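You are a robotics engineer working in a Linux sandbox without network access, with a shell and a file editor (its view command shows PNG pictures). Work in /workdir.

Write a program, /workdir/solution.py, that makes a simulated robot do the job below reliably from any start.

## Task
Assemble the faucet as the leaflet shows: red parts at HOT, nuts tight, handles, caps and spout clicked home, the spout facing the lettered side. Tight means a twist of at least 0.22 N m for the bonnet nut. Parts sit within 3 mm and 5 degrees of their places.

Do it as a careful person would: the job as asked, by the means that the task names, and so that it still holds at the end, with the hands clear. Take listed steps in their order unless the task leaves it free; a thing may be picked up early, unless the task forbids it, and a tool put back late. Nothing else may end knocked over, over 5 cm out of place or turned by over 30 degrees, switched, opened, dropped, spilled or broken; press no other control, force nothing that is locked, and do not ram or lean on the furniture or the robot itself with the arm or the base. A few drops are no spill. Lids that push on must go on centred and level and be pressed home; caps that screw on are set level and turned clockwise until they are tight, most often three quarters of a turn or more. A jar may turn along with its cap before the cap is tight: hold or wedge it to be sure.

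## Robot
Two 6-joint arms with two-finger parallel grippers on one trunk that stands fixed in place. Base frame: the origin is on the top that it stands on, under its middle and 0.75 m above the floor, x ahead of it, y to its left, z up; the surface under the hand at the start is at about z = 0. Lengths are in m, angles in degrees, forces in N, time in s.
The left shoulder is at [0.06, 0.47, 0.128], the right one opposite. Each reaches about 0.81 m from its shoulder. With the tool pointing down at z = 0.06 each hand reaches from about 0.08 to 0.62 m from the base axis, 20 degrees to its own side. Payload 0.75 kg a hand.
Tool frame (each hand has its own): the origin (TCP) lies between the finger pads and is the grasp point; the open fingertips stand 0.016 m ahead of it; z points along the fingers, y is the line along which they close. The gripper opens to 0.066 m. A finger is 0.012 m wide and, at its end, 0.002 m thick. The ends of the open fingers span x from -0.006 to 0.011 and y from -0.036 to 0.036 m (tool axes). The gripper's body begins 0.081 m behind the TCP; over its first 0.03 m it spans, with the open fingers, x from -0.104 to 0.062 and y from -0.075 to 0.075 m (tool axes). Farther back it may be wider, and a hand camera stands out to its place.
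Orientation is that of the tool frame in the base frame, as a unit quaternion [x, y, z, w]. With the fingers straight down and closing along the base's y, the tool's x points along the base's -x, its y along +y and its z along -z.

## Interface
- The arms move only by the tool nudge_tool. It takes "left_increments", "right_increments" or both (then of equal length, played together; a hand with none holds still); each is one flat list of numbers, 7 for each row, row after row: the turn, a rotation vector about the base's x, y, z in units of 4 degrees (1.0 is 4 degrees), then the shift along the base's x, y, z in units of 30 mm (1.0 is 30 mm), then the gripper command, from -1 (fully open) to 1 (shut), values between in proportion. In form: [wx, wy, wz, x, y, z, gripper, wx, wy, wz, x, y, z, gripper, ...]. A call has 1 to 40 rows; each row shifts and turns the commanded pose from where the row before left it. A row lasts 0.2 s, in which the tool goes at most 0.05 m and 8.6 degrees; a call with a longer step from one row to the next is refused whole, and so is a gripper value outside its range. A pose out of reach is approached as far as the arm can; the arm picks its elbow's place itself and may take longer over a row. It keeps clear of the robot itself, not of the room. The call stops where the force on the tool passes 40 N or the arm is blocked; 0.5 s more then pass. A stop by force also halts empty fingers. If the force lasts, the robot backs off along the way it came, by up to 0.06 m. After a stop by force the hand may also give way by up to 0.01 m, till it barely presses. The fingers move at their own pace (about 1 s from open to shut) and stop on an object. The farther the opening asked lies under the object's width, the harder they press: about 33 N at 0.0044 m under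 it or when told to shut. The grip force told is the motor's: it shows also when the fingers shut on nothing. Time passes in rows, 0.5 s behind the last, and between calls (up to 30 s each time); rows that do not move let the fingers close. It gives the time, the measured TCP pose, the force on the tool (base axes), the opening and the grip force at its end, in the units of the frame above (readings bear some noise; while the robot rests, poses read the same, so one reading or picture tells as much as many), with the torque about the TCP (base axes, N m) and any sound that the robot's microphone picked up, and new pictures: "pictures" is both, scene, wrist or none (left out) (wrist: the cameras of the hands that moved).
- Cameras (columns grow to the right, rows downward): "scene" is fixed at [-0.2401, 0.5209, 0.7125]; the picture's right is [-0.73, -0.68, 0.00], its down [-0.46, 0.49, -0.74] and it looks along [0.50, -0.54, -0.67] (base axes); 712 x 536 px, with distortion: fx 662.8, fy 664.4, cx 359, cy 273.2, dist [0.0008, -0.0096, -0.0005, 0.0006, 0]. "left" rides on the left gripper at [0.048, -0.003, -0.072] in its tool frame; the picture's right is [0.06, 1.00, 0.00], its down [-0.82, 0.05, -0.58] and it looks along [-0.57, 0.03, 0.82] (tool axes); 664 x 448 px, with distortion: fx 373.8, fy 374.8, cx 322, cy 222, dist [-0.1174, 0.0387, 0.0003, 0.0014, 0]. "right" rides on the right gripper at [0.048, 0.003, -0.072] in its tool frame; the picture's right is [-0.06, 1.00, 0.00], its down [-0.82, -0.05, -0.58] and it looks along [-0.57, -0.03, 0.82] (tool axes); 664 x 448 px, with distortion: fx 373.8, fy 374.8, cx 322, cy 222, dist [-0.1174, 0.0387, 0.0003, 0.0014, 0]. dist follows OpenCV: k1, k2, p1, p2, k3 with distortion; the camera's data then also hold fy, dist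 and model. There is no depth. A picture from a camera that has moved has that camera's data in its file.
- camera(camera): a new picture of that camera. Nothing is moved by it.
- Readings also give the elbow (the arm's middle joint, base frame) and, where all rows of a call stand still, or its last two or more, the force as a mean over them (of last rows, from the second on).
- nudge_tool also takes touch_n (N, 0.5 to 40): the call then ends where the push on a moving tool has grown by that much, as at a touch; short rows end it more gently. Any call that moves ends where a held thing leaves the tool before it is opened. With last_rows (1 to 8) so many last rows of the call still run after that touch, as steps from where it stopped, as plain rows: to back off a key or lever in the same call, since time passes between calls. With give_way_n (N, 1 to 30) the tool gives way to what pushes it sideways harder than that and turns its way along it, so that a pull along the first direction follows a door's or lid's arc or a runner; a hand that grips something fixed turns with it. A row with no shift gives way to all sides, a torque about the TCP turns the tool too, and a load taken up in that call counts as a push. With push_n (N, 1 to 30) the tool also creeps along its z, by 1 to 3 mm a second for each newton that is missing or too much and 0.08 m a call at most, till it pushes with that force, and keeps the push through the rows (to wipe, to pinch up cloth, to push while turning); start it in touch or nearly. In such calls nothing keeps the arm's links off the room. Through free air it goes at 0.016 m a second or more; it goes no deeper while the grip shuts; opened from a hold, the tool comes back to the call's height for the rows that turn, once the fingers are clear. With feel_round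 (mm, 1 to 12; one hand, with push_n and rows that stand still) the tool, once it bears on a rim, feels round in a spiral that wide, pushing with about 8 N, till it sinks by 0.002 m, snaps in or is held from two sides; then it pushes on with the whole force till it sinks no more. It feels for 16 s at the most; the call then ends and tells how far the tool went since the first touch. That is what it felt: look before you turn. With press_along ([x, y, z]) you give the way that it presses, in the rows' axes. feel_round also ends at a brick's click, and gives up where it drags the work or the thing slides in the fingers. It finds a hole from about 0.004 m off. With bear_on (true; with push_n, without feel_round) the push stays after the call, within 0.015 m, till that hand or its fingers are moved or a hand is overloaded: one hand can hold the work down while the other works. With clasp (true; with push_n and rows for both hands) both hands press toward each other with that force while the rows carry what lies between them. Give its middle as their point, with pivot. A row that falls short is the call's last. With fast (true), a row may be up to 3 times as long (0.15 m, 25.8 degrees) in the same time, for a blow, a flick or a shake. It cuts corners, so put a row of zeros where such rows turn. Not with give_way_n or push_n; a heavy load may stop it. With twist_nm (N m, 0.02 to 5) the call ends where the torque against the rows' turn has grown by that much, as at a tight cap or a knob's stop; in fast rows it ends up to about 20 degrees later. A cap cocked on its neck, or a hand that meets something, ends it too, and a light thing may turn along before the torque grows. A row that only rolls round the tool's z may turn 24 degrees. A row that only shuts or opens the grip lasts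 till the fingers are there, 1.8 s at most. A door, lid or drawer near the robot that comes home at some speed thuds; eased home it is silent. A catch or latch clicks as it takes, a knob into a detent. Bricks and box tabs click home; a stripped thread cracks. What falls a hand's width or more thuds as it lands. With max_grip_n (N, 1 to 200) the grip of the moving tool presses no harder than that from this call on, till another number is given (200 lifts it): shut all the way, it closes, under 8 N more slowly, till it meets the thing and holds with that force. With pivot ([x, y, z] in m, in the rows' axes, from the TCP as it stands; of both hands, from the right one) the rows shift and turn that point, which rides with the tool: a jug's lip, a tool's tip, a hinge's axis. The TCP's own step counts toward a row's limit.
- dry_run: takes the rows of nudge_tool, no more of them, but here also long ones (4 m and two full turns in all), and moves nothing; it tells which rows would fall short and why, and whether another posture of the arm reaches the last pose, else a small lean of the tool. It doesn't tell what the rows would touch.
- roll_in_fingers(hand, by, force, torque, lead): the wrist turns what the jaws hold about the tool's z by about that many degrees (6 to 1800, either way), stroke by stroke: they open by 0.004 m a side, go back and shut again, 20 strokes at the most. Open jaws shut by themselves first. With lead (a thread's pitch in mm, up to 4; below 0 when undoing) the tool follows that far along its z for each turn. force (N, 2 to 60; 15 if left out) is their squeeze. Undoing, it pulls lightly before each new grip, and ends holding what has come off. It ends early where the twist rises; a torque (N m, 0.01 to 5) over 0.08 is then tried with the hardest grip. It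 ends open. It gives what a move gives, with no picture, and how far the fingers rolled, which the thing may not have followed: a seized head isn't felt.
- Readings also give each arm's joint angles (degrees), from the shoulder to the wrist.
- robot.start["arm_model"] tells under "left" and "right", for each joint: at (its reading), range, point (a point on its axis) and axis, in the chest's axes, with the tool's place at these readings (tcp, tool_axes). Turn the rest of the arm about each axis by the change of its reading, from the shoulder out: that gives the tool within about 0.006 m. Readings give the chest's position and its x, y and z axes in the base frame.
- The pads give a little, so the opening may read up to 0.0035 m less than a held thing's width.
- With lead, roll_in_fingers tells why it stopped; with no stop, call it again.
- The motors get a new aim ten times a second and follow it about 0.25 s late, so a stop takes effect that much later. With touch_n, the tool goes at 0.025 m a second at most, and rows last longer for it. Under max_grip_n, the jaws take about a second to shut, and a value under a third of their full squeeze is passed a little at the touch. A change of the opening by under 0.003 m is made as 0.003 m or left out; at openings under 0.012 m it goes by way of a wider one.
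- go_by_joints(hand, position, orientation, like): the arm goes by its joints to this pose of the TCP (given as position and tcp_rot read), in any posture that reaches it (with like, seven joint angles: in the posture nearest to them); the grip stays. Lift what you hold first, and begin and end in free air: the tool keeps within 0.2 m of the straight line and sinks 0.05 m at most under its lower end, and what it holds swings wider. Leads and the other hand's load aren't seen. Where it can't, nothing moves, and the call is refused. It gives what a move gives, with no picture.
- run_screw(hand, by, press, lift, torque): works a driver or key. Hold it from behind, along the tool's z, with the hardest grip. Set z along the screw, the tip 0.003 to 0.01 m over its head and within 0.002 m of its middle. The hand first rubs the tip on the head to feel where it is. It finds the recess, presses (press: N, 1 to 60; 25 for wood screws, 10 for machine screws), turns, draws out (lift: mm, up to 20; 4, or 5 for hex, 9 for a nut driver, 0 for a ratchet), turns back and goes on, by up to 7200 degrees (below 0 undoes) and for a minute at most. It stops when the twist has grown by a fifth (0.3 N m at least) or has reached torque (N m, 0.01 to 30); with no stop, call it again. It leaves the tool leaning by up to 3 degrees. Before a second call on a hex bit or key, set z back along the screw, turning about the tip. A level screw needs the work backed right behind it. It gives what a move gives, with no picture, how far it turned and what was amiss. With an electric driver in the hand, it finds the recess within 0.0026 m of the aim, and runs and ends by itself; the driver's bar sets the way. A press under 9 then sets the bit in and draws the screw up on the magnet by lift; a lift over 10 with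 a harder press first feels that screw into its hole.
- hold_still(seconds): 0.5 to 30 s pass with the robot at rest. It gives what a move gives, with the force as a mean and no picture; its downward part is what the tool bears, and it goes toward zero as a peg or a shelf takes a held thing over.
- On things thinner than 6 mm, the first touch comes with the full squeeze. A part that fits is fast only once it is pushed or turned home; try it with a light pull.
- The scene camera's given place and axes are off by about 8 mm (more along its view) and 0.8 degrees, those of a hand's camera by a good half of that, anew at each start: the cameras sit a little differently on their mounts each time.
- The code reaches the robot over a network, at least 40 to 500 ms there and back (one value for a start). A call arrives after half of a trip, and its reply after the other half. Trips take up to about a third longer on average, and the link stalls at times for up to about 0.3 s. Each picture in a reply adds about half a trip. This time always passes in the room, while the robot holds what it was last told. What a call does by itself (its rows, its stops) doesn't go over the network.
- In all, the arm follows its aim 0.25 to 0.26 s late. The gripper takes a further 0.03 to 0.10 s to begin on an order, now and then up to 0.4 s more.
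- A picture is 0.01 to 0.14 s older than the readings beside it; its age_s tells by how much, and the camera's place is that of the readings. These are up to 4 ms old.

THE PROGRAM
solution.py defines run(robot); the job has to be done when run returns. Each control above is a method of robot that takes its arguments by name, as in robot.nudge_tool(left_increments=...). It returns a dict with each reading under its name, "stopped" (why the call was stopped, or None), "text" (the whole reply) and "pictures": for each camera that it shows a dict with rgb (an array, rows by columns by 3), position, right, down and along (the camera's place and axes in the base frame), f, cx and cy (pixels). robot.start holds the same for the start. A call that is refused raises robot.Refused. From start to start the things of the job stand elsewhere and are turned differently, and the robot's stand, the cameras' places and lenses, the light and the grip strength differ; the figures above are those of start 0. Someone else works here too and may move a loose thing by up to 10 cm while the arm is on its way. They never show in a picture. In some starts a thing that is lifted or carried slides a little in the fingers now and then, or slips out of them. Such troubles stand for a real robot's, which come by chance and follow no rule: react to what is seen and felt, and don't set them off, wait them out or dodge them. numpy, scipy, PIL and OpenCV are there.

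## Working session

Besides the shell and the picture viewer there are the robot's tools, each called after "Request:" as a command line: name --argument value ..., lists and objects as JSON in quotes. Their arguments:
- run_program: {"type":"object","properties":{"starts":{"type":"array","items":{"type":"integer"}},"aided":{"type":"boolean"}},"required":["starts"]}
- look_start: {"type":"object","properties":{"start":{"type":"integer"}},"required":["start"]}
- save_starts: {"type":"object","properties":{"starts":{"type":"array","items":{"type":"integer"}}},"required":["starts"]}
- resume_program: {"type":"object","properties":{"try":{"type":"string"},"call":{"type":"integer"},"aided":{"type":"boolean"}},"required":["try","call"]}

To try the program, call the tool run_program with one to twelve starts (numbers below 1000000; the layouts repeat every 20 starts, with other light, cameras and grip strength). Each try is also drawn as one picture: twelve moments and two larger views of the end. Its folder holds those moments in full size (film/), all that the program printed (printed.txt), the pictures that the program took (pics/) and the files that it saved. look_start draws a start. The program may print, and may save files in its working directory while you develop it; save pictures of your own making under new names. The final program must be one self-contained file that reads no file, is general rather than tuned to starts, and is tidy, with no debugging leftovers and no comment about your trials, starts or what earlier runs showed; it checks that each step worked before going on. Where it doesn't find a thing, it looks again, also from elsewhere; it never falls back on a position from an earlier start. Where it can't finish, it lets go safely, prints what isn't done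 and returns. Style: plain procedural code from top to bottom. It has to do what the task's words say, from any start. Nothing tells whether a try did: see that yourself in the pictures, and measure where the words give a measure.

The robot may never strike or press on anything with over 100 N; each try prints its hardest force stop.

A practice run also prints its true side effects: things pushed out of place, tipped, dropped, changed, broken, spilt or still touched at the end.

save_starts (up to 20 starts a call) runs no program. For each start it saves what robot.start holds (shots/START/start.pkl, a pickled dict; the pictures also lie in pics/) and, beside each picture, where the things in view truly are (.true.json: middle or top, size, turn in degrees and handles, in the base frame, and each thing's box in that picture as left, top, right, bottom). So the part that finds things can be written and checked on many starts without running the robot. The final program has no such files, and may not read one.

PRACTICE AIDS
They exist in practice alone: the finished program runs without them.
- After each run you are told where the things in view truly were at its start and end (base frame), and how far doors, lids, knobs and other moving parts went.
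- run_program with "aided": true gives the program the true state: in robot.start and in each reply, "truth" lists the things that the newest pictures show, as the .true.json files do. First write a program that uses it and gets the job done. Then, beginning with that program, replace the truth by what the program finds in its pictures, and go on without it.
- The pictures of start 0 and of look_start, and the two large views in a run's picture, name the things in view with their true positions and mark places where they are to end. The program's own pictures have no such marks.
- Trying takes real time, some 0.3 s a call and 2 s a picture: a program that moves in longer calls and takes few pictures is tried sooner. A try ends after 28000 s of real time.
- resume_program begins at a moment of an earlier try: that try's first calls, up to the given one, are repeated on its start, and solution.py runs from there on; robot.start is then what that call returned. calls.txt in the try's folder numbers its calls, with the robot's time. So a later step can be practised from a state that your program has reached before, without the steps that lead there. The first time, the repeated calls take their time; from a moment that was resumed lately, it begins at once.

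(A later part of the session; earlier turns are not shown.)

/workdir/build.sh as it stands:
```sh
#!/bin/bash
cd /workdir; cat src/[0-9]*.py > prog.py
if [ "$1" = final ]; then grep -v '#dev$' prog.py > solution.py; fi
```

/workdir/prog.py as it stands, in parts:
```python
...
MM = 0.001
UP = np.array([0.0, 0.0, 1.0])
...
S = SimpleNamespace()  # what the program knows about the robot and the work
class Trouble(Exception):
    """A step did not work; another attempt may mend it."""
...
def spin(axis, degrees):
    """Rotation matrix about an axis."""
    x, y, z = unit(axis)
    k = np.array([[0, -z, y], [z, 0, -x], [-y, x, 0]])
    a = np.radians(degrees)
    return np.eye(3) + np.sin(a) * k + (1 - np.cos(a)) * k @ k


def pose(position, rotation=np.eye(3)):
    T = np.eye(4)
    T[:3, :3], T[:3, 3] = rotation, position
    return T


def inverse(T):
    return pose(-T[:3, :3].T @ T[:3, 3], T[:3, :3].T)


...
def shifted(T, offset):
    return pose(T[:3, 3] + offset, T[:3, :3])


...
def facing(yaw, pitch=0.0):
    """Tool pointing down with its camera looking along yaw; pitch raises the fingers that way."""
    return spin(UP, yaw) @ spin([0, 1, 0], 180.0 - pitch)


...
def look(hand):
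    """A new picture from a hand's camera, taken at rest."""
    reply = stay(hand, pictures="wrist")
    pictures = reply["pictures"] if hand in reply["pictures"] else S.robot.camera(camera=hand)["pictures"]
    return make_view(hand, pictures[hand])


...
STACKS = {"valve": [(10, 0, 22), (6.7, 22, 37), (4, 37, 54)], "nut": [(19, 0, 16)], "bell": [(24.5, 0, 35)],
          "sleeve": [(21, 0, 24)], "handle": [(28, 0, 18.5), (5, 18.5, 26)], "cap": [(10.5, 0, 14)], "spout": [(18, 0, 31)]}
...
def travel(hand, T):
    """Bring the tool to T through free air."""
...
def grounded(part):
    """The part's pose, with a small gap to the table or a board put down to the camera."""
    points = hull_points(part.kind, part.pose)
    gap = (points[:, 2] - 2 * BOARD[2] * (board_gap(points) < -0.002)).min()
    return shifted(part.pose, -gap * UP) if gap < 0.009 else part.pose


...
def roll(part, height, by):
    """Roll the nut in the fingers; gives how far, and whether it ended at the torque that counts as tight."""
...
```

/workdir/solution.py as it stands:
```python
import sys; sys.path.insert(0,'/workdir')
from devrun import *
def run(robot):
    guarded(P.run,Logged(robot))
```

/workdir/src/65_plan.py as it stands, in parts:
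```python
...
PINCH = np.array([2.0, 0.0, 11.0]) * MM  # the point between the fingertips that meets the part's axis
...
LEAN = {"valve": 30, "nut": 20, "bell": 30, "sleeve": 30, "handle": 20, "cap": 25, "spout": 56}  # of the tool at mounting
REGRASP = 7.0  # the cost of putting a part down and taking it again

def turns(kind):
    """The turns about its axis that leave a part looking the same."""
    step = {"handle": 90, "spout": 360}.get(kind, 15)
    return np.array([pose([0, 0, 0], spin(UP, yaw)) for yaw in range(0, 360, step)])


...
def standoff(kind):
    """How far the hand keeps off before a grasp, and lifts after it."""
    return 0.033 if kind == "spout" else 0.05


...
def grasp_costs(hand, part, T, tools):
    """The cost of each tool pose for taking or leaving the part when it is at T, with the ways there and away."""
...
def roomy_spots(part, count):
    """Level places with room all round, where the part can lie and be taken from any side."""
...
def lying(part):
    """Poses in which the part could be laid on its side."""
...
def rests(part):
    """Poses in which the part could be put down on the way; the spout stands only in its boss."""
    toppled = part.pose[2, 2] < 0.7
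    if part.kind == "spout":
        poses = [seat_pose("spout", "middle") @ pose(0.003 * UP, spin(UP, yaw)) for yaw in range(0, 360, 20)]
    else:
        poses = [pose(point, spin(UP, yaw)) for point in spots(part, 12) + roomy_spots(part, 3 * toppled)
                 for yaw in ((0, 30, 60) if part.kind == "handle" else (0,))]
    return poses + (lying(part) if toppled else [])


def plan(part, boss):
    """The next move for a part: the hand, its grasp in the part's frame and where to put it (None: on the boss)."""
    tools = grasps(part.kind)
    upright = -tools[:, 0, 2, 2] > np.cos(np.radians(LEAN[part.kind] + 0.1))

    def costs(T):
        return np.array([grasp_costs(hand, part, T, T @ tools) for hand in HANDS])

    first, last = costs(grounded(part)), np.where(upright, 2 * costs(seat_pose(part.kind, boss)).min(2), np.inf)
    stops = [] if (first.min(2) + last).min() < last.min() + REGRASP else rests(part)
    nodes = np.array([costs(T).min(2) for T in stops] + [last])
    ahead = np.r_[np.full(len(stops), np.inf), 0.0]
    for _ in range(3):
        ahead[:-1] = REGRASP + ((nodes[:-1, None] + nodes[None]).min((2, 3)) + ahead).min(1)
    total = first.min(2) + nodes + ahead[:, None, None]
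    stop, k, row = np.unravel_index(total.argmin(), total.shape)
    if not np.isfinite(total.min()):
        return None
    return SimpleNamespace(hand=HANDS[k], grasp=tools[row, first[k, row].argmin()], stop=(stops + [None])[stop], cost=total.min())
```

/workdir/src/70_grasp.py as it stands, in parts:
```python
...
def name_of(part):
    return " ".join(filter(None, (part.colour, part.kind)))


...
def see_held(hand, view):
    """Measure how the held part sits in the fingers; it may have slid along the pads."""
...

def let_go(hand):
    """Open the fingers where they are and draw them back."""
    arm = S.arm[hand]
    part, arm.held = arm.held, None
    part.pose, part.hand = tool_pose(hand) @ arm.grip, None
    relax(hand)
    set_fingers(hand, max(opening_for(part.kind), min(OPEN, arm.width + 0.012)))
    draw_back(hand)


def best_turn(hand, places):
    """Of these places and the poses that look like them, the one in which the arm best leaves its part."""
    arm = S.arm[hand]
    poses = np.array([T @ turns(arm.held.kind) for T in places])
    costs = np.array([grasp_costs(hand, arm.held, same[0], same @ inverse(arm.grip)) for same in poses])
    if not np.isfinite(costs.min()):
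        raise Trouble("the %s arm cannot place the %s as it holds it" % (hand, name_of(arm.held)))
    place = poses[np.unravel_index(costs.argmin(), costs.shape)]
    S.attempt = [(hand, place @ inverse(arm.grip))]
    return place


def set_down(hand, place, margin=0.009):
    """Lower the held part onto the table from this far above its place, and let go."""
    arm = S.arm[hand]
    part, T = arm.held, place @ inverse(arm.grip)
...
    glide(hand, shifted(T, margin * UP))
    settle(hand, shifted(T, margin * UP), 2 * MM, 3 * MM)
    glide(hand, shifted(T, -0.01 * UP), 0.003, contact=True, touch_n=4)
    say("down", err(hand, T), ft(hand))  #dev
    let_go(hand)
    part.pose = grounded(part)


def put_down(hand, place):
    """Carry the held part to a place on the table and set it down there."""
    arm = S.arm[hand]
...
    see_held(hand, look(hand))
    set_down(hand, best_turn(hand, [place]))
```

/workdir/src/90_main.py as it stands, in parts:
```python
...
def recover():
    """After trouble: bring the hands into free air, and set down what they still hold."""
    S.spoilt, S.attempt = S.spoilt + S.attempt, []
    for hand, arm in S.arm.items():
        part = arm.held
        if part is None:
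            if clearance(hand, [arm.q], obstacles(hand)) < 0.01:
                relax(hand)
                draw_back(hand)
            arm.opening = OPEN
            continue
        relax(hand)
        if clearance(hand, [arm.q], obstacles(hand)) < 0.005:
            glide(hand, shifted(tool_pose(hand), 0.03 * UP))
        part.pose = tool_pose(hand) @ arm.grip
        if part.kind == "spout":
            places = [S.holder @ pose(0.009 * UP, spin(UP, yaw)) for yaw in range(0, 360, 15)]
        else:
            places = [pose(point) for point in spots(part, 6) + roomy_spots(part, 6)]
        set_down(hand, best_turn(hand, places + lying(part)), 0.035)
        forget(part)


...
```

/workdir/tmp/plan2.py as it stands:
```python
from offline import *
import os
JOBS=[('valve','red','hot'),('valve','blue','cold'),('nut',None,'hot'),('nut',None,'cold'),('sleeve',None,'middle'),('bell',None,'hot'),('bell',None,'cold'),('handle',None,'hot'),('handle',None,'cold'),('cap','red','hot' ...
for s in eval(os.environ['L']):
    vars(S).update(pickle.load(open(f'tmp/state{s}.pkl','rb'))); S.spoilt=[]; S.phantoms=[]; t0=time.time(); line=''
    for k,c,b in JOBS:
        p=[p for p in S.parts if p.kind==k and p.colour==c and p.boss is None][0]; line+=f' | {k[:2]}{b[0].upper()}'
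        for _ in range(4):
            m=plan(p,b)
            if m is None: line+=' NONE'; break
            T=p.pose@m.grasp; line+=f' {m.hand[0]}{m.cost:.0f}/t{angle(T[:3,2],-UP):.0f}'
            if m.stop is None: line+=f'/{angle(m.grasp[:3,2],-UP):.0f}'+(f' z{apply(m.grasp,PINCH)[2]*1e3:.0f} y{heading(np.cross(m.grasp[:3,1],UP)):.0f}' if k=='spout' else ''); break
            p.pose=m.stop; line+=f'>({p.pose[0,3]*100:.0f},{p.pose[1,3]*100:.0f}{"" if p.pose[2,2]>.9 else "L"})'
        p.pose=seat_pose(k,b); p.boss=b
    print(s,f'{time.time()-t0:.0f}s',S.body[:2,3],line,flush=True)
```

```bash
cd /workdir && python3 - <<'E'
def sub(f,a,b,n=1):
    s=open(f).read(); assert s.count(a)>=1,(f,a); 
    if n==1: assert s.count(a)==1,(f,a,s.count(a))
    open(f,'w').write(s.replace(a,b))
f='src/65_plan.py'
sub(f,"REGRASP = 7.0","""TIPPED = {"valve": 10, "nut": 15, "bell": 10, "sleeve": 10, "handle": 5, "cap": 15, "spout": 0}  # degrees from which it still settles
REGRASP = 7.0""")
sub(f,"""    return poses + (lying(part) if toppled else [])
""","""    if part.pose[2, 2] < -0.7:
        poses += [pose(point + STACKS[part.kind][-1][2] * MM * UP, facing(0)) for point in roomy_spots(part, 3)]
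    return poses + (lying(part) if toppled else [])


def tippings(kind):
    \"\"\"The tilts at which a part may be let go on the table, each with its cost.\"\"\"
    return [(tilt, (tilt / 7) ** 2) for tilt in range(-TIPPED[kind], TIPPED[kind] + 1, 5)]
""")
sub(f,"""    nodes = np.array([costs(T).min(2) for T in stops] + [last])
    ahead = np.r_[np.full(len(stops), np.inf), 0.0]
    for _ in range(3):
        ahead[:-1] = REGRASP + ((nodes[:-1, None] + nodes[None]).min((2, 3)) + ahead).min(1)
    total = first.min(2) + nodes + ahead[:, None, None]
""","""    taking = np.array([costs(T).min(2) for T in stops] + [last])
    leaving = np.min([np.roll(taking, tilt // 5, 2) + cost for tilt, cost in tippings(part.kind)], 0)
    leaving[-1], ahead = last, np.r_[np.full(len(stops), np.inf), 0.0]
    for _ in range(3):
        ahead[:-1] = REGRASP + ((taking[:-1, None] + leaving[None]).min((2, 3)) + ahead).min(1)
    total = first.min(2) + leaving + ahead[:, None, None]
""")
f='src/70_grasp.py'
sub(f,'''def best_turn(hand, places):
    """Of these places and the poses that look like them, the one in which the arm best leaves its part."""
    arm = S.arm[hand]
    poses = np.array([T @ turns(arm.held.kind) for T in places])
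    costs = np.array([grasp_costs(hand, arm.held, same[0], same @ inverse(arm.grip)) for same in poses])
    if not np.isfinite(costs.min()):
        raise Trouble("the %s arm cannot place the %s as it holds it" % (hand, name_of(arm.held)))
    place = poses[np.unravel_index(costs.argmin(), costs.shape)]
    S.attempt = [(hand, place @ inverse(arm.grip))]
    return place
''','''def best_turn(hand, places, tilts=((0, 0.0),)):
    """Of these places, the poses that look like them and their tilts, the one in which the arm best leaves its part."""
    arm = S.arm[hand]
    rocks = np.array([pose(PINCH, spin([0, 1, 0], tilt)) @ pose(-PINCH) for tilt, _ in tilts])
    tools = np.array([(T @ turns(arm.held.kind) @ inverse(arm.grip))[:, None] @ rocks for T in places])
    costs = np.array([grasp_costs(hand, arm.held, T, poses) for T, poses in zip(places, tools)]) + [cost for _, cost in tilts]
    if not np.isfinite(costs.min()):
        raise Trouble("the %s arm cannot place the %s as it holds it" % (hand, name_of(arm.held)))
    S.attempt = [(hand, tools[np.unravel_index(costs.argmin(), costs.shape)])]
    return S.attempt[0][1] @ arm.grip
''')
sub(f,'''def set_down(hand, place, margin=0.009):''','''def set_down(hand, place, margin):''')
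sub(f,'''    let_go(hand)
    part.pose = grounded(part)
''','''    let_go(hand)
''')
sub(f,'''    part, T = arm.held, place @ inverse(arm.grip)
    travel(hand, shifted(T, standoff(part.kind) * UP))
''','''    T = place @ inverse(arm.grip)
    travel(hand, shifted(T, standoff(arm.held.kind) * UP))
''')
sub(f,'''    travel(hand, shifted(best_turn(hand, [place]) @ inverse(arm.grip), standoff(arm.held.kind) * UP))
    see_held(hand, look(hand))
    set_down(hand, best_turn(hand, [place]))
''','''    part, tilts = arm.held, tippings(arm.held.kind)
    travel(hand, shifted(best_turn(hand, [place], tilts) @ inverse(arm.grip), standoff(part.kind) * UP))
    see_held(hand, look(hand))
    set_down(hand, best_turn(hand, [place], tilts), 0.011)
    part.pose = place
''')
f='src/90_main.py'
sub(f,"places + lying(part)), 0.035)","places + lying(part), tippings(part.kind)), 0.03)")
E
./build.sh; L="(1,3,19)" python3 - < tmp/plan2.py
```

```text
1 12s [ 0.31 -0.07]  | vaH l5/t16/15 | vaC r24/t44>(18,-6) r3/t5/5 | nuH l2/t15/15 | nuC l9/t10>(19,0) r1/t5/5 | slM r3/t0/0 | beH l2/t15/15 | beC l10/t10>(18,2) r2/t10/10 | haH r8/t20/20 | haC r0/t0/0 | caH r12/t25/25 | caC r2/t0/0 | spM r14/t8/5 z125 y0
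3 29s [ 0.31 -0.07]  | vaH l27/t7>(40,31L) l19/t45>(41,32) l5/t15/15 | vaC l11/t10>(20,0) r3/t5/5 | nuH l2/t15/15 | nuC l9/t10>(18,0) r1/t10/10 | slM r2/t5/5 | beH l3/t15/15 | beC l9/t15>(18,0) r2/t10/10 | haH r8/t20/20 | haC r0/t5/5 | caH r46/t30>(43,-42L) r26/t45>(17,4) l7/t15/15 | caC r41/t18>(43,-42L) r21/t55>(33,-34) r2/t0/0 | spM r14/t8/5 z125 y0
19 20s [0.31 0.03]  | vaH l2/t0/0 | vaC l11/t10>(20,-1) r3/t10/10 | nuH l0/t0/0 | nuC l10/t10>(18,0) r2/t10/10 | slM r7/t25/25 | beH l0/t0/0 | beC l7/t15/30 | haH r8/t15>(20,4) l0/t5/5 | haC r2/t10/10 | caH r41/t30>(41,-32L) r23/t50>(17,6) l4/t5/5 | caC r5/t10/10 | spM r29/t40>(31,3) l16/t30/30 z70 y45
```

```bash
cd /workdir
cp solution.py solution_dev.py; cat > sum.sh <<'E'
#!/bin/bash
# summary of a batch: ./sum.sh 025 [pattern]
for d in runs/$1_*; do echo "== $d"; grep -E "${2:-TROUBLE|RESULT|STUCK|LOOSE|END|Traceback|Error|missing|>>}" $d/dev.txt | grep -v "changed by as much\|rose to the torque\|None snap" | sed 's/  */ /g; s/\[ /[/g' | cut -c1-${3:-170}; done
E
chmod +x sum.sh
```

```text
(no output)
```

Request:
run_program --starts '[0,1,3,5,19]' --aided true

```text
start 0: the program ran to its end; ended at 2176 s after 1300 calls; force stops 1, the hardest at 40 N; side effects: none; picture: runs/025_start0/film.png
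truly, at the start (base frame, m): faucet body middle [0.26, -0.02, 0.04], turned -90.0 degrees; hot valve middle [0.354, 0.219, 0.035], turned -68.0 degrees; bell cover middle [0.415, 0.171, 0.026], turned -165.0 degrees; cold valve middle [0.185, 0.178, 0.035], turned 103.0 degrees; bell cover middle [0.158, 0.317, 0.024], turned -9.0 degrees; spout sleeve middle [0.206, -0.391, 0.02], turned -83.0 degrees; bonnet nut middle [0.279, 0.159, 0.016], turned 32.0 degrees; cross handle middle [0.268, -0.214, 0.021], turned 102.0 degrees; hot index cap middle [0.174, -0.305, 0.015], turned -168.0 degrees; bonnet nut middle [0.285, 0.235, 0.016], turned -23.0 degrees; cross handle middle [0.319, -0.381, 0.021], turned -112.0 degrees; cold index cap middle [0.15, -0.238, 0.007], turned 45.0 degrees; gooseneck spout middle [0.388, -0.277, 0.104], turned 1.0 degrees; faucet valve board middle [0.295, 0.27, 0.004], turned -90.0 degrees; faucet leaflet middle [0.565, -0.023, 0.133], turned -90.0 degrees; faucet trim board middle [0.298, -0.304, 0.015], turned -89.0 degrees
truly, at the end (base frame, m): faucet body middle [0.261, -0.029, 0.04], turned -91.0 degrees; bell cover middle [0.262, 0.072, 0.074], turned -122.0 degrees; bell cover middle [0.259, -0.131, 0.074], turned 134.0 degrees; spout sleeve middle [0.26, -0.028, 0.068], turned -159.0 degrees; cross handle middle [0.262, 0.072, 0.109], turned -2.0 degrees; hot index cap middle [0.262, 0.072, 0.125], turned 90.0 degrees; cross handle middle [0.26, -0.131, 0.109], turned 179.0 degrees; cold index cap middle [0.26, -0.131, 0.125], turned 123.0 degrees; gooseneck spout middle [0.214, -0.028, 0.155], turned -91.0 degrees; faucet trim board middle [0.298, -0.304, 0.015], turned -89.0 degrees; faucet valve board middle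 [0.295, 0.27, 0.004], turned -90.0 degrees; salt mill middle [0.64, -0.55, 0.09], turned -90.0 degrees

start 1: the program ran to its end; ended at 2503 s after 1339 calls; force stops 1, the hardest at 46 N; side effects: none; picture: runs/025_start1/film.png
truly, at the start (base frame, m): faucet body middle [0.31, -0.07, 0.04], turned -90.0 degrees; hot valve middle [0.453, 0.306, 0.035], turned 9.0 degrees; bell cover middle [0.47, 0.236, 0.026], turned -138.0 degrees; cold valve middle [0.422, 0.052, 0.01], turned 2.0 degrees; bell cover middle [0.269, 0.139, 0.026], turned -177.0 degrees; spout sleeve middle [0.223, -0.451, 0.02], turned -1.0 degrees; bonnet nut middle [0.365, 0.204, 0.016], turned -24.0 degrees; cross handle middle [0.361, -0.294, 0.021], turned -97.0 degrees; hot index cap middle [0.231, -0.378, 0.015], turned -86.0 degrees; bonnet nut middle [0.321, 0.289, 0.016], turned -7.0 degrees; cross handle middle [0.327, -0.44, 0.021], turned 83.0 degrees; cold index cap middle [0.277, -0.278, 0.015], turned -97.0 degrees; gooseneck spout middle [0.444, -0.351, 0.104], turned -7.0 degrees; faucet valve board middle [0.345, 0.223, 0.004], turned -90.0 degrees; faucet leaflet middle [0.621, -0.035, 0.133], turned -91.0 degrees; faucet trim board middle [0.352, -0.363, 0.015], turned -97.0 degrees
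truly, at the end (base frame, m): faucet body middle [0.304, -0.065, 0.04], turned -88.0 degrees; hot valve middle [0.301, 0.036, 0.083], turned -15.0 degrees; bell cover middle [0.301, 0.035, 0.074], turned -169.0 degrees; cold valve middle [0.308, -0.167, 0.083], turned -36.0 degrees; bell cover middle [0.308, -0.167, 0.074], turned 22.0 degrees; spout sleeve middle [0.304, -0.066, 0.068], turned -24.0 degrees; cross handle middle [0.307, -0.167, 0.109], turned -180.0 degrees; cross handle middle [0.301, 0.036, 0.109], turned 91.0 degrees; cold index cap middle [0.278, -0.278, 0.015], turned -97.0 degrees; gooseneck spout middle [0.444, -0.35, 0.104], turned -7.0 degrees; faucet trim board middle [0.352, -0.363, 0.015], turned -97.0 degrees; faucet valve board middle [0.345, 0.223, 0.004], turned -90.0 degrees; checked towel middle [0.641, 0.404, 0.019], its own corners [[0.602, 0.506, 0.001], [0.549, 0.411, 0.001], [0.719, 0.351, 0.01], [0.722, 0.385, 0.001]], 22% lying open
Stopped, because no cap is found within reach. Not done: cap (hot), cap (cold), spout (middle).

start 3: the program ran to its end; ended at 1617 s after 1025 calls; force stops 1, the hardest at 46 N; side effects: none; picture: runs/025_start3/film.png
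truly, at the start (base frame, m): faucet body middle [0.31, -0.07, 0.04], turned -90.0 degrees; hot valve middle [0.503, 0.258, 0.01], turned -85.0 degrees; bell cover middle [0.284, 0.311, 0.026], turned 87.0 degrees; cold valve middle [0.282, 0.113, 0.035], turned 105.0 degrees; bell cover middle [0.433, 0.12, 0.026], turned -78.0 degrees; spout sleeve middle [0.299, -0.475, 0.02], turned -70.0 degrees; bonnet nut middle [0.346, 0.12, 0.016], turned 141.0 degrees; cross handle middle [0.335, -0.302, 0.021], turned 116.0 degrees; bonnet nut middle [0.332, 0.235, 0.016], turned -85.0 degrees; cross handle middle [0.353, -0.408, 0.021], turned 2.0 degrees; cold index cap middle [0.196, -0.246, 0.007], turned -136.0 degrees; gooseneck spout middle [0.447, -0.333, 0.104], turned 0.0 degrees; faucet valve board middle [0.332, 0.23, 0.004], turned -85.0 degrees; faucet trim board middle [0.358, -0.358, 0.015], turned -90.0 degrees; faucet leaflet middle [0.625, -0.048, 0.133], turned -92.0 degrees
truly, at the end (base frame, m): faucet body middle [0.31, -0.069, 0.04], turned -90.0 degrees; bell cover middle [0.309, -0.171, 0.074], turned -48.0 degrees; cold valve middle [0.31, -0.171, 0.083], turned 1.0 degrees; bell cover middle [0.309, 0.032, 0.074], turned -108.0 degrees; spout sleeve middle [0.309, -0.07, 0.068], turned 38.0 degrees; cross handle middle [0.309, 0.032, 0.109], turned -90.0 degrees; hot index cap middle [0.368, -0.397, 0.015], turned 75.0 degrees; cross handle middle [0.31, -0.171, 0.109], turned 90.0 degrees; cold index cap middle [0.196, -0.246, 0.007], turned -136.0 degrees; gooseneck spout middle [0.449, -0.333, 0.104], turned 1.0 degrees; faucet trim board middle [0.358, -0.358, 0.015], turned -90.0 degrees; faucet valve board middle [0.332, 0.23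, 0.004], turned -85.0 degrees; checked towel middle [0.641, 0.404, 0.019], its own corners [[0.602, 0.506, 0.001], [0.549, 0.411, 0.001], [0.719, 0.351, 0.01], [0.722, 0.385, 0.001]], 22% lying open
Stopped, because the right arm has no free way. Not done: cap (hot), cap (cold), spout (middle).

start 5: the program ran to its end; ended at 2338 s after 1302 calls; force stops 0; side effects: none; picture: runs/025_start5/film.png
truly, at the start (base frame, m): faucet body middle [0.275, -0.112, 0.04], turned -96.0 degrees; hot valve middle [0.243, 0.173, 0.035], turned -20.0 degrees; bell cover middle [0.416, 0.291, 0.023], turned -177.0 degrees; cold valve middle [0.371, 0.074, 0.035], turned 42.0 degrees; bell cover middle [0.412, 0.156, 0.026], turned -178.0 degrees; spout sleeve middle [0.225, -0.532, 0.02], turned 3.0 degrees; bonnet nut middle [0.317, 0.199, 0.016], turned -42.0 degrees; cross handle middle [0.28, -0.355, 0.021], turned 162.0 degrees; hot index cap middle [0.199, -0.411, 0.015], turned -5.0 degrees; bonnet nut middle [0.23, 0.256, 0.016], turned 49.0 degrees; cross handle middle [0.296, -0.439, 0.021], turned -91.0 degrees; cold index cap middle [0.199, -0.359, 0.015], turned -128.0 degrees; gooseneck spout middle [0.387, -0.391, 0.104], turned -1.0 degrees; faucet valve board middle [0.285, 0.188, 0.004], turned -96.0 degrees; faucet leaflet middle [0.559, 0.004, 0.133], turned -87.0 degrees; faucet trim board middle [0.296, -0.414, 0.015], turned -91.0 degrees
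truly, at the end (base frame, m): faucet body middle [0.278, -0.11, 0.04], turned -97.0 degrees; bell cover middle [0.265, -0.21, 0.074], turned 139.0 degrees; cold valve middle [0.265, -0.211, 0.083], turned 56.0 degrees; bell cover middle [0.291, -0.01, 0.074], turned 100.0 degrees; spout sleeve middle [0.278, -0.11, 0.068], turned 100.0 degrees; cross handle middle [0.265, -0.211, 0.109], turned 82.0 degrees; bonnet nut middle [0.265, -0.211, 0.073], turned -76.0 degrees; cross handle middle [0.292, -0.01, 0.109], turned -98.0 degrees; cold index cap middle [0.265, -0.211, 0.125], turned 179.0 degrees; gooseneck spout middle [0.232, -0.103, 0.155], turned -99.0 degrees; faucet trim board middle [0.296, -0.414, 0.015], turned -91.0 degrees; faucet valve board middle [0.285, 0.188, 0.004], turned -96.0 degrees; checked towel middle [0.591, 0.354, 0.019], its own corners [[0.552, 0.456, 0.001], [0.498, 0.361, 0.001], [0.669, 0.301, 0.009], [0.67, 0.336, 0.001]], 22% lying open

start 19: the program ran to its end; ended at 2513 s after 1320 calls; force stops 2, the hardest at 51 N; side effects: none; picture: runs/025_start19/film.png
truly, at the start (base frame, m): faucet body middle [0.31, 0.03, 0.04], turned -90.0 degrees; hot valve middle [0.444, 0.344, 0.035], turned 85.0 degrees; bell cover middle [0.4, 0.25, 0.026], turned -120.0 degrees; cold valve middle [0.227, 0.335, 0.035], turned 100.0 degrees; bell cover middle [0.487, 0.287, 0.023], turned 82.0 degrees; spout sleeve middle [0.407, -0.37, 0.02], turned 37.0 degrees; bonnet nut middle [0.315, 0.219, 0.016], turned 139.0 degrees; cross handle middle [0.346, -0.196, 0.021], turned -90.0 degrees; hot index cap middle [0.185, -0.264, 0.007], turned 100.0 degrees; bonnet nut middle [0.341, 0.41, 0.016],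 turned 164.0 degrees; cross handle middle [0.346, -0.291, 0.021], turned -90.0 degrees; cold index cap middle [0.225, -0.159, 0.015], turned 139.0 degrees; gooseneck spout middle [0.436, -0.241, 0.104], turned 0.0 degrees; faucet valve board middle [0.345, 0.32, 0.004], turned -90.0 degrees; faucet trim board middle [0.346, -0.266, 0.015], turned -90.0 degrees
truly, at the end (base frame, m): faucet body middle [0.31, 0.026, 0.04], turned -90.0 degrees; bell cover middle [0.31, 0.127, 0.074], turned 180.0 degrees; bell cover middle [0.31, -0.075, 0.074], turned -78.0 degrees; spout sleeve middle [0.309, 0.027, 0.068], turned 57.0 degrees; cross handle middle [0.31, -0.075, 0.109], turned -90.0 degrees; hot index cap middle [0.309, 0.128, 0.125], turned 36.0 degrees; cross handle middle [0.309, 0.128, 0.109], turned 180.0 degrees; cold index cap middle [0.31, -0.075, 0.125], turned -141.0 degrees; gooseneck spout middle [0.454, -0.055, 0.013], turned -103.0 degrees; faucet valve board middle [0.345, 0.32, 0.004], turned -90.0 degrees; faucet trim board middle [0.346, -0.266, 0.015], turned -90.0 degrees; salt mill middle [0.69, -0.5, 0.09], turned -90.0 degrees; checked towel middle [0.641, 0.504, 0.019], its own corners [[0.602, 0.606, 0.001], [0.548, 0.508, 0.001], [0.719, 0.451, 0.01], [0.722, 0.485, 0.001]], 22% lying open
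  return _methods._mean(a, axis=axis, dtype=dtype,
  ret = ret.dtype.type(ret / rcount)
Stopped, because the spout is not where it was. Not done: spout (middle).
```

```bash
cd /workdir; ls runs | tail -5; ./sum.sh 025
```

```text
025_start0
025_start1
025_start19
025_start3
025_start5
== runs/025_start0
[55 t116] missing []
[107 t207] RESULT red valve hot False 0.6 0.7 -0.0
[116 t223] held 0.73 LOOSE [-4.67 0.09 3. -0.05 0.8 0.43] [12, 19, 10, 12] F[1.3 -1.2 -1.8] M[-0.02 0. -0.04] w12.3 g32.4 TRUTH d[0.9 2.2 1.1] tilt 1 vs 1
[143 t267] held 0.57 LOOSE [-2.24 0.04 5.95 0.06 1.75 0.34] [8, 8, 9, 6] F[1. 1. 1.2] M[-0.09 0.05 0.03] w12.6 g32.6 TRUTH d[-0.7 -0.3 4.5] tilt 1 vs 2
[173 t300] RESULT blue valve cold False 0.4 0.8 -0.0
[283 t539] RESULT nut hot False 0.8 0.6 0.0
[340 t618] STUCK 0.008785731568776198
[424 t827] RESULT nut cold False -0.1 0.8 -0.0
[482 t896] RESULT sleeve middle False -0.9 1.4 0.0
[536 t958] STUCK 0.004456805773331407
[589 t1014] RESULT bell hot False 0.6 1.0 0.0
[602 t1038] held 0.63 LOOSE [7.3 0.09 -7.35 0.23 29.21 -0.98] [-1, 14, 14, -9] F[0. 18.5 4.1] M[0.29 0.04 -0.13] w47.3 g32.3 TRUTH d[-1.1 9.6 -0.5] tilt 31 vs 32
[604 t1043] TROUBLE the left arm has no free way travel < hover < seat < mount < insist
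[619 t1067] after search missing []
[624 t1095] TROUBLE the bell is not where it was refit < approach < fetch < mount < insist
[628 t1105] after search missing []
[633 t1119] TROUBLE the bell is not where it was refit < approach < fetch < mount < insist
[637 t1130] after search missing []
[642 t1149] TROUBLE the bell is not where it was refit < approach < fetch < mount < insist
[646 t1160] after search missing []
[651 t1177] TROUBLE the bell is not where it was refit < approach < fetch < mount < insist
[655 t1187] after search missing []
[660 t1210] TROUBLE the bell is not where it was refit < approach < fetch < mount < insist
[666 t1222] after search missing []
[671 t1237] TROUBLE the bell is not where it was refit < approach < fetch < mount < insist
[675 t1249] after search missing []
[743 t1361] RESULT bell cold False 0.6 0.3 -0.0
[800 t1449] STUCK 0.013574416842680487
[817 t1465] STUCK 0.011542046692389007
[834 t1482] STUCK 0.011714211678837766
[838 t1485] held 0.53 LOOSE [0.88 0.02 0.58 -0.21 3.67 -0.38] [10, 8, 4, 22] F[1.8 -2.3 -2. ] M[-0.05 0.02 0.01] w19.4 g32.8 TRUTH d[-1.7 2.9 1.5] tilt 1 vs 3
[861 t1507] STUCK 0.011957458395468273
[865 t1510] held 0.5 LOOSE [-2.19 0.03 -0.27 0.08 -7.72 0.06] [15, 12, 13, 18] F[-1.3 3.2 -1.2] M[-0.05 -0.05 -0.02] w19.4 g32.9 TRUTH d[-1.8 2. 1.1] tilt 5 vs 8
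[883 t1526] STUCK 0.013901173405246547
[905 t1547] STUCK 0.012287831823359935
[907 t1549] TROUBLE the handle does not go onto its place seat < mount < insist
[978 t1706] TROUBLE the handle cannot be brought over its place hover < seat < mount < insist
[992 t1733] after search missing []
[1047 t1805] RESULT handle hot True 0.5 1.3 -1.1
[1100 t1892] STUCK 0.01282481553248807
[1119 t1910] STUCK 0.013708928291339184
[1155 t1948] RESULT handle cold True 1.4 0.3 -0.4
[1166 t1968] >> nudge_tool stopped in row 1 (right hand): the force on the tool passed its limit at 40 N (the reading None
[1167 t1969] TROUBLE the fingers missed the red cap take < fetch < mount < insist
[1173 t1986] after search missing []
[1209 t2034] RESULT red cap hot True 0.7 0.4 -0.0
[1249 t2086] RESULT blue cap cold True -0.3 0.4 0.0
[1299 t2167] RESULT spout middle True 1.0 0.5 1.2
[1300 t2176] END 0
== runs/025_start1
[55 t121] missing []
[94 t205] RESULT red valve hot False 0.9 1.1 0.0
[120 t252] held 0.72 LOOSE [-3.75 0.11 3.67 -0.01 -3.31 -0.4 ] [14, 15, 13, 13] F[-0.3 1.1 0.5] M[-0.01 0.07 0.05] w12.5 g33.1 TRUTH d[0.7 -1.3 4.5] tilt 13 vs 16
[120 t252] TROUBLE the right arm cannot place the blue valve as it holds it best_turn < put_down < fetch < mount < insist
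[136 t288] after search missing []
[212 t401] RESULT blue valve cold False 1.6 1.6 -0.0
[260 t463] STUCK 0.00590858714417257
[371 t752] RESULT nut hot False -0.3 0.8 -0.0
[498 t1085] RESULT nut cold False -0.2 0.4 -0.0
[513 t1106] held 0.37 LOOSE [-1.55 0.01 3.16 0.53 -13.74 1.87] [-4, -7, 2, 1] F[0.6 -0.3 -3.8] M[0. -0.09 0.03] w40.8 g32.7 TRUTH d[-1.7 -0.4 7.7] tilt 4 vs 18
[541 t1139] STUCK 0.014358910889010756
[561 t1161] STUCK 0.01240847940023554
[565 t1165] held 0.48 LOOSE [2.87 -0.27 -4.79 -0.97 23.53 2.05] [10, -21, 14, 4] F[0.9 1.5 -0.8] M[-0.05 -0.01 -0.03] w40.6 g32.2 TRUTH d[0.1 -2.6 2.5] tilt 24 vs 24
[567 t1168] held 0.69 LOOSE [3.79 0.25 -3.35 0.31 1.17 -1.47] [30, 34, -6, -3] F[-2.5 -4. -2. ] M[0.11 -0.03 -0.01] w40.6 g31.7 TRUTH d[1.3 -4.3 -0.7] tilt 1 vs 2
[597 t1205] RESULT sleeve middle False -0.6 2.6 0.0
[643 t1269] RESULT bell hot False 1.2 0.4 0.0
[717 t1379] STUCK 0.005984368769664766
[752 t1419] STUCK 0.005215295337549122
[803 t1480] RESULT bell cold False 0.8 1.1 -0.0
[855 t1560] RESULT handle hot True 0.8 1.9 -0.3
[906 t1630] RESULT handle cold True 0.7 0.7 -1.8
[916 t1648] >> nudge_tool stopped in row 1 (right hand): the force on the tool passed its limit at 46 N (the reading None
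[938 t1696] TROUBLE the red cap cannot be brought over its place hover < seat < mount < insist
[949 t1723] after search missing []
[995 t1797] TROUBLE the red cap is not on its place measure < mount < insist
[1024 t1852] after search missing []
[1024 t1852] TROUBLE no cap is found within reach fetch < mount < insist
[1054 t1915] after search missing []
[1054 t1915] TROUBLE no cap is found within reach fetch < mount < insist
[1114 t2044] after search missing [('cap', 'red')]
[1114 t2044] TROUBLE no cap is found within reach fetch < mount < insist
[1170 t2158] after search missing [('cap', 'red')]
[1170 t2158] TROUBLE no cap is found within reach fetch < mount < insist
[1226 t2271] after search missing [('cap', 'red')]
[1226 t2271] TROUBLE no cap is found within reach fetch < mount < insist
[1282 t2384] after search missing [('cap', 'red')]
[1282 t2384] TROUBLE no cap is found within reach fetch < mount < insist
[1338 t2497] after search missing [('cap', 'red')]
[1338 t2497] TROUBLE no cap is found within reach fetch < mount < insist
[1339 t2503] END 3
== runs/025_start19
[55 t110] missing []
[98 t192] RESULT red valve hot False 1.2 0.6 0.0
[151 t271] RESULT blue valve cold False 1.2 1.0 -0.0
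[237 t526] RESULT nut hot False 0.3 0.7 -0.0
[363 t836] RESULT nut cold False 0.2 0.8 -0.0
[409 t893] STUCK 0.016662666883800206
[413 t897] held 0.49 LOOSE [-7.37 -0.02 5.14 -0.02 -13.47 0.23] [-2, 16, 15, -9] F[-0.5 0.5 -0.5] M[-0.06 0.06 0.01] w41.0 g29.9 TRUTH d[-1.5 -3.4 1.2] tilt 13 vs 14
[432 t914] STUCK 0.013408835373876105
[436 t918] held 0.55 LOOSE [-2.26 -0.02 -4.7 1. -22.66 2.23] [-7, -5, 21, -3] F[3. 3.7 -0.6] M[-0.06 0.03 0.01] w41.0 g29.9 TRUTH d[0.3 -0.5 -0.3] tilt 27 vs 23
[436 t918] TROUBLE the right arm has no free way travel < hover < seat < mount < insist
[448 t942] after search missing []
[492 t994] STUCK 0.005329214143417665
[513 t1012] STUCK 0.016411347613450616
[554 t1053] RESULT sleeve middle False 0.5 2.1 -0.0
[609 t1118] RESULT bell hot False 1.1 0.4 -0.0
[642 t1183] TROUBLE the bell cannot be brought over its place hover < seat < mount < insist
[644 t1190] >> nudge_tool stopped in row 22 (left hand): the held thing left the tool; the commanded pose is now the thud
[644 t1190] TROUBLE the bell slipped out of the fingers check_grip < send < play < travel < set_down < recover
[649 t1204] after search missing []
[700 t1258] STUCK 0.020585415284923803
[747 t1308] RESULT bell cold False 0.9 0.6 0.0
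[779 t1362] >> nudge_tool stopped in row 3 (left hand): the held thing left the tool; the commanded pose is now the None
[779 t1362] TROUBLE the handle slipped out of the fingers check_grip < send < play < glide < take < fetch
[795 t1389] held 0.54 LOOSE [2.08 -0.08 9.54 -0.09 8.95 0.1 ] [-1, 22, 23, 21] F[0.4 -0.3 -2.7] M[0.03 -0.11 -0.01] w19.4 g29.8 TRUTH d[-1.4 2.8 6. ] tilt 1 vs 9
[797 t1397] held 0.55 LOOSE [-3.02 -0.18 -0.76 -0.34 -9.04 -1.01] [21, 21, 25, 14] F[1.5 1.3 0.4] M[-0.1 0.02 -0.01] w19.4 g30.0 TRUTH d[-1. -4.7 4.6] tilt 8 vs 8
[822 t1437] held 0.56 LOOSE [0.14 -0.04 -2.81 -0.03 3.49 -0.5 ] [16, 26, 9, 11] F[-0.3 0.7 -2.3] M[-0.09 0.01 0. ] w19.4 g29.7 TRUTH d[-0.2 1.7 -0.1] tilt 8 vs 4
[850 t1469] RESULT handle hot True 0.1 1.0 -0.5
[854 t1476] after search missing []
[898 t1537] RESULT handle cold True 1.0 0.8 -0.7
[917 t1580] >> nudge_tool stopped in row 1 (right hand): the force on the tool passed its limit at 40 N (the reading None
[917 t1580] TROUBLE the right arm was stopped play < settle < take < fetch < mount < insist
[933 t1602] >> nudge_tool stopped in row 1 (right hand): the force on the tool passed its limit at 51 N (the reading None
[934 t1604] TROUBLE the fingers missed the red cap take < fetch < mount < insist
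[996 t1716] after search missing [('cap', 'red')]
[996 t1716] TROUBLE no cap is found within reach fetch < mount < insist
[1022 t1761] after search missing []
[1033 t1782] held 0.69 LOOSE [1.79 0.06 -3.4 0. 6.5 0.78] [3, 10, 10, 14] F[0. -0.9 -2.9] M[0.04 -0.07 0.01] w19.8 g29.6 TRUTH d[0.9 0.7 -3.2] tilt 177 vs 169
[1033 t1782] TROUBLE the right arm has no free way travel < put_down < fetch < mount < insist
[1048 t1814] after search missing []
[1067 t1857] held 1.0 LOOSE [-2.79 -0. 7.34 0. 2.05 -0.18] [10, 10, 8, 10] F[0. 1.1 -2. ] M[0. -0.04 -0.03] w19.6 g30.5 TRUTH d[0.3 -1.2 6.2] tilt 91 vs 85
[1096 t1909] held 1.0 LOOSE [0.75 0.01 4.5 -0.01 11.37 0.48] [4, 12, 12, 11] F[0.5 1.6 2.1] M[-0.08 0.03 0.02] w19.5 g29.3 TRUTH d[0.3 -1.4 0.4] tilt 7 vs 5
[1146 t1975] RESULT red cap hot True -0.7 0.2 -0.0
[1194 t2032] RESULT blue cap cold True 0.2 0.6 0.0
[1196 t2038] TROUBLE the right arm has no free way travel < approach < fetch < mount < insist
[1230 t2129] TROUBLE the spout cannot be brought over its place hover < seat < fetch < mount < insist
[1243 t2152] after search missing []
[1248 t2187] TROUBLE the spout is not where it was refit < approach < fetch < mount < insist
[1252 t2201] after search missing []
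[1256 t2237] TROUBLE the spout is not where it was refit < approach < fetch < mount < insist
[1263 t2252] after search missing []
[1263 t2252] TROUBLE no spout is found within reach fetch < mount < insist
[1268 t2289] after search missing []
[1272 t2328] TROUBLE the spout is not where it was refit < approach < fetch < mount < insist
[1276 t2336] after search missing []
[1276 t2336] TROUBLE no spout is found within reach fetch < mount < insist
[1280 t2364] after search missing []
[1285 t2401] TROUBLE the spout is not where it was refit < approach < fetch < mount < insist
[1314 t2463] after search missing []
[1319 t2508] TROUBLE the spout is not where it was refit < approach < fetch < mount < insist
[1320 t2513] END 1
== runs/025_start3
[55 t109] missing []
[137 t243] STUCK 0.018239567376966553
[164 t272] RESULT red valve hot False 0.7 1.1 0.0
[233 t361] RESULT blue valve cold False 1.9 1.5 -0.0
[281 t414] STUCK 0.005005511630173667
[317 t446] STUCK 0.005979363324183223
[408 t657] RESULT nut hot False -0.5 0.6 0.0
[536 t924] RESULT nut cold False -1.1 0.5 -0.0
[586 t980] RESULT sleeve middle False -0.7 3.0 -0.0
[636 t1034] STUCK 0.023621777343906497
[692 t1088] RESULT bell hot False 0.4 0.3 0.0
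[759 t1181] RESULT bell cold False 1.0 0.4 0.0
[789 t1230] TROUBLE the handle cannot be brought over its place hover < seat < mount < insist
[813 t1268] held 0.56 LOOSE [-1.78 -0.17 4.35 -0.78 2.23 -1.15] [21, 26, 13, 9] F[0.5 -0.1 -3.4] M[0.03 -0.06 0.04] w19.2 g32.7 TRUTH d[-2.1 3.7 3. ] tilt 1 vs 3
[816 t1279] held 0.46 LOOSE [-2.38 -0.01 5.01 -0.29 -1.13 0.47] [11, 14, 9, 11] F[0.6 0.5 0.4] M[-0.09 0.02 0.03] w19.2 g33.4 TRUTH d[4.1 -3.5 8.8] tilt 3 vs 3
[826 t1287] >> nudge_tool stopped in row 1 (right hand): the force on the tool passed its limit at 46 N (the reading None
[826 t1287] TROUBLE the right arm was stopped play < settle < set_down < put_down < fetch < mount
[839 t1310] after search missing []
[884 t1370] RESULT handle hot True 1.2 1.4 0.2
[926 t1426] RESULT handle cold True 0.7 1.7 -0.5
[936 t1444] held 0.54 LOOSE [0.57 0.16 -0.73 -0. 14.3 -0.19] [6, 7, 6, 0] F[0.4 -0.5 -2.5] M[0.07 -0.11 0.05] w19.5 g33.0 TRUTH d[2.3 0.8 -2.3] tilt 179 vs 166
[936 t1444] TROUBLE the right arm has no free way travel < put_down < fetch < mount < insist
[952 t1476] after search missing []
[969 t1520] held 0.9 LOOSE [-1.99 -0.02 3.82 -0.01 -0.45 0.35] [8, 8, 11, 11] F[-0.2 -0.6 -2.1] M[-0.02 -0.09 -0.09] w19.5 g32.7 TRUTH d[1.3 -0.4 3.4] tilt 90 vs 91
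[995 t1560] TROUBLE the right arm has no free way travel < put_down < fetch < mount < insist
[996 t1561] TROUBLE the right arm has no free way travel < set_down < recover < insist
[997 t1563] TROUBLE the right arm has no free way travel < set_down < recover < insist
[998 t1565] TROUBLE the right arm has no free way travel < set_down < recover < insist
[999 t1566] TROUBLE the right arm has no free way travel < set_down < recover < insist
[1000 t1568] TROUBLE the right arm has no free way travel < set_down < recover < insist
[1001 t1570] TROUBLE the right arm has no free way travel < set_down < recover < insist
[1002 t1572] TROUBLE the right arm has no free way travel < set_down < recover < insist
[1003 t1573] TROUBLE the right arm has no free way travel < set_down < recover < insist
[1004 t1575] TROUBLE the right arm has no free way travel < set_down < recover < insist
[1005 t1577] TROUBLE the right arm has no free way travel < set_down < recover < insist
[1006 t1578] TROUBLE the right arm has no free way travel < set_down < recover < insist
[1007 t1580] TROUBLE the right arm has no free way travel < set_down < recover < insist
[1008 t1582] TROUBLE the right arm has no free way travel < set_down < recover < insist
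[1009 t1584] TROUBLE the right arm has no free way travel < set_down < recover < insist
[1010 t1586] TROUBLE the right arm has no free way travel < set_down < recover < insist
[1011 t1588] TROUBLE the right arm has no free way travel < set_down < recover < insist
[1011 t1588] TROUBLE the right arm has no free way travel < park < clear_away < insist
[1012 t1589] TROUBLE the right arm has no free way travel < set_down < recover < insist
[1013 t1591] TROUBLE the right arm has no free way travel < set_down < recover < insist
[1014 t1593] TROUBLE the right arm has no free way travel < set_down < recover < insist
[1015 t1595] TROUBLE the right arm has no free way travel < set_down < recover < insist
[1025 t1616] END 3
== runs/025_start5
[54 t117] missing []
[67 t167] held 0.35 LOOSE [-9.04 0.11 3.87 -0.38 -22.39 -0.3 ] [-3, -2, 0, 0] F[0. -1.4 -1.1] M[-0.01 0.03 -0.02] w12.1 g32.8 TRUTH d[0. -7.7 2.4] tilt 1 vs 23
[69 t174] held 0.6 LOOSE [2.51 0.1 -0.84 0.02 23.71 -0.07] [6, 11, 12, -1] F[-1.8 4.6 -1.3] M[-0.07 0. -0.03] w12.1 g32.7 TRUTH d[0.1 0.3 0.7] tilt 21 vs 22
[89 t200] RESULT red valve hot False 0.8 1.1 -0.0
[130 t259] RESULT blue valve cold False 1.9 0.9 -0.0
[181 t323] STUCK 0.008629664283908461
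[303 t718] >> roll_in_fingers the grip shut on nothing None
[330 t808] RESULT nut hot False 0.1 0.6 -0.0
[455 t1106] RESULT nut cold False -0.1 0.8 -0.0
[470 t1129] held 0.54 LOOSE [-3.53 -0.05 2.04 -1.2 -3.66 -1.87] [20, 21, 13, -7] F[1. -0.9 -2.5] M[-0.04 -0.04 -0.01] w41.0 g32.7 TRUTH d[0.6 0.5 3.6] tilt 1 vs 2
[495 t1160] STUCK 0.010055892531233443
[530 t1201] RESULT sleeve middle False -0.2 0.6 -0.0
[577 t1271] STUCK 0.022441030307253973
[636 t1345] STUCK 0.014714056415546281
[640 t1350] held 0.36 LOOSE [3.31 -0.18 -0.27 -0.03 27.07 0.12] [-1, 0, -12, -4] F[-0.2 0.2 -2. ] M[-0.08 -0.03 0.04] w47.6 g31.1 TRUTH d[-2.5 -27.6 -1.2] tilt 63 vs 27
[642 t1352] held 0.56 LOOSE [1.28 0.17 -4.34 -0.05 26.3 0.22] [9, 11, 3, 0] F[0.6 -4.3 -0.8] M[0.04 0.06 -0.03] w47.6 g31.3 TRUTH d[-4.2 -23.9 -0.6] tilt 35 vs 25
[642 t1352] TROUBLE the left arm has no free way travel < hover < seat < mount < insist
[698 t1430] STUCK 0.0220509997107768
[746 t1485] RESULT bell hot False 0.9 0.4 -0.0
[750 t1494] after search missing []
[755 t1515] TROUBLE the bell is not where it was refit < approach < fetch < mount < insist
[759 t1526] after search missing []
[764 t1543] TROUBLE the bell is not where it was refit < approach < fetch < mount < insist
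[768 t1552] after search missing []
[773 t1565] TROUBLE the bell is not where it was refit < approach < fetch < mount < insist
[777 t1575] after search missing []
[782 t1594] TROUBLE the bell is not where it was refit < approach < fetch < mount < insist
[786 t1603] after search missing []
[826 t1682] held 0.39 LOOSE [-0.23 -0.14 1.37 -0.23 1.47 -0.85] [-5, 4, -12, 3] F[0.7 0.9 -1.4] M[-0.04 -0.03 0.02] w47.2 g33.0 TRUTH d[-0.3 -2. 3.4] tilt 0 vs 1
[828 t1687] held 0.48 LOOSE [-3.17 -0.05 -2.5 0.37 -8.88 1.55] [1, 4, 13, -2] F[2.1 2.7 -1.1] M[0.06 -0.04 0.02] w47.2 g32.7 TRUTH d[1.6 -1.3 1.5] tilt 3 vs 8
[856 t1719] STUCK 0.003170478585329886
[888 t1753] STUCK 0.003481292424838245
[927 t1800] RESULT bell cold False 0.7 0.2 -0.0
[973 t1872] RESULT handle hot True 1.3 0.9 -0.6
[989 t1900] held 0.57 LOOSE [2.4 -0.02 -0.17 -0.28 6.18 0.38] [25, 25, 24, 27] F[-2.2 -2.2 -2.5] M[0.07 -0.02 0. ] w19.1 g33.3 TRUTH d[0.4 -0.2 1. ] tilt 2 vs 8
[1037 t1959] RESULT handle cold True 0.8 1.1 -1.0
[1093 t2044] TROUBLE the red cap is not on its place measure < mount < insist
[1097 t2054] after search missing []
[1097 t2054] TROUBLE no cap is found within reach fetch < mount < insist
[1101 t2066] after search missing []
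[1135 t2114] RESULT red cap hot True 0.7 0.3 -0.0
[1173 t2167] RESULT blue cap cold True -0.3 0.4 -0.0
[1207 t2213] STUCK 0.017544711167662957
[1220 t2226] STUCK 0.017823142317741125
[1234 t2241] STUCK 0.01833624803210271
[1238 t2245] held 0.31 LOOSE [-21.18 0.22 4.14 0.09 -13.59 -1.29] [-7, -6, -22, -21] F[-2.9 -2.6 -5. ] M[0.06 -0.12 0.02] w16.0 g32.9 TRUTH d[5.9 -0.3 14.6] tilt 8 vs 13
[1264 t2279] RESULT spout middle False 1.1 2.0 0.5
[1264 t2279] TROUBLE the spout does not sit right mount < insist
[1301 t2330] RESULT spout middle True 0.1 0.6 -0.3
[1302 t2338] END 0
```

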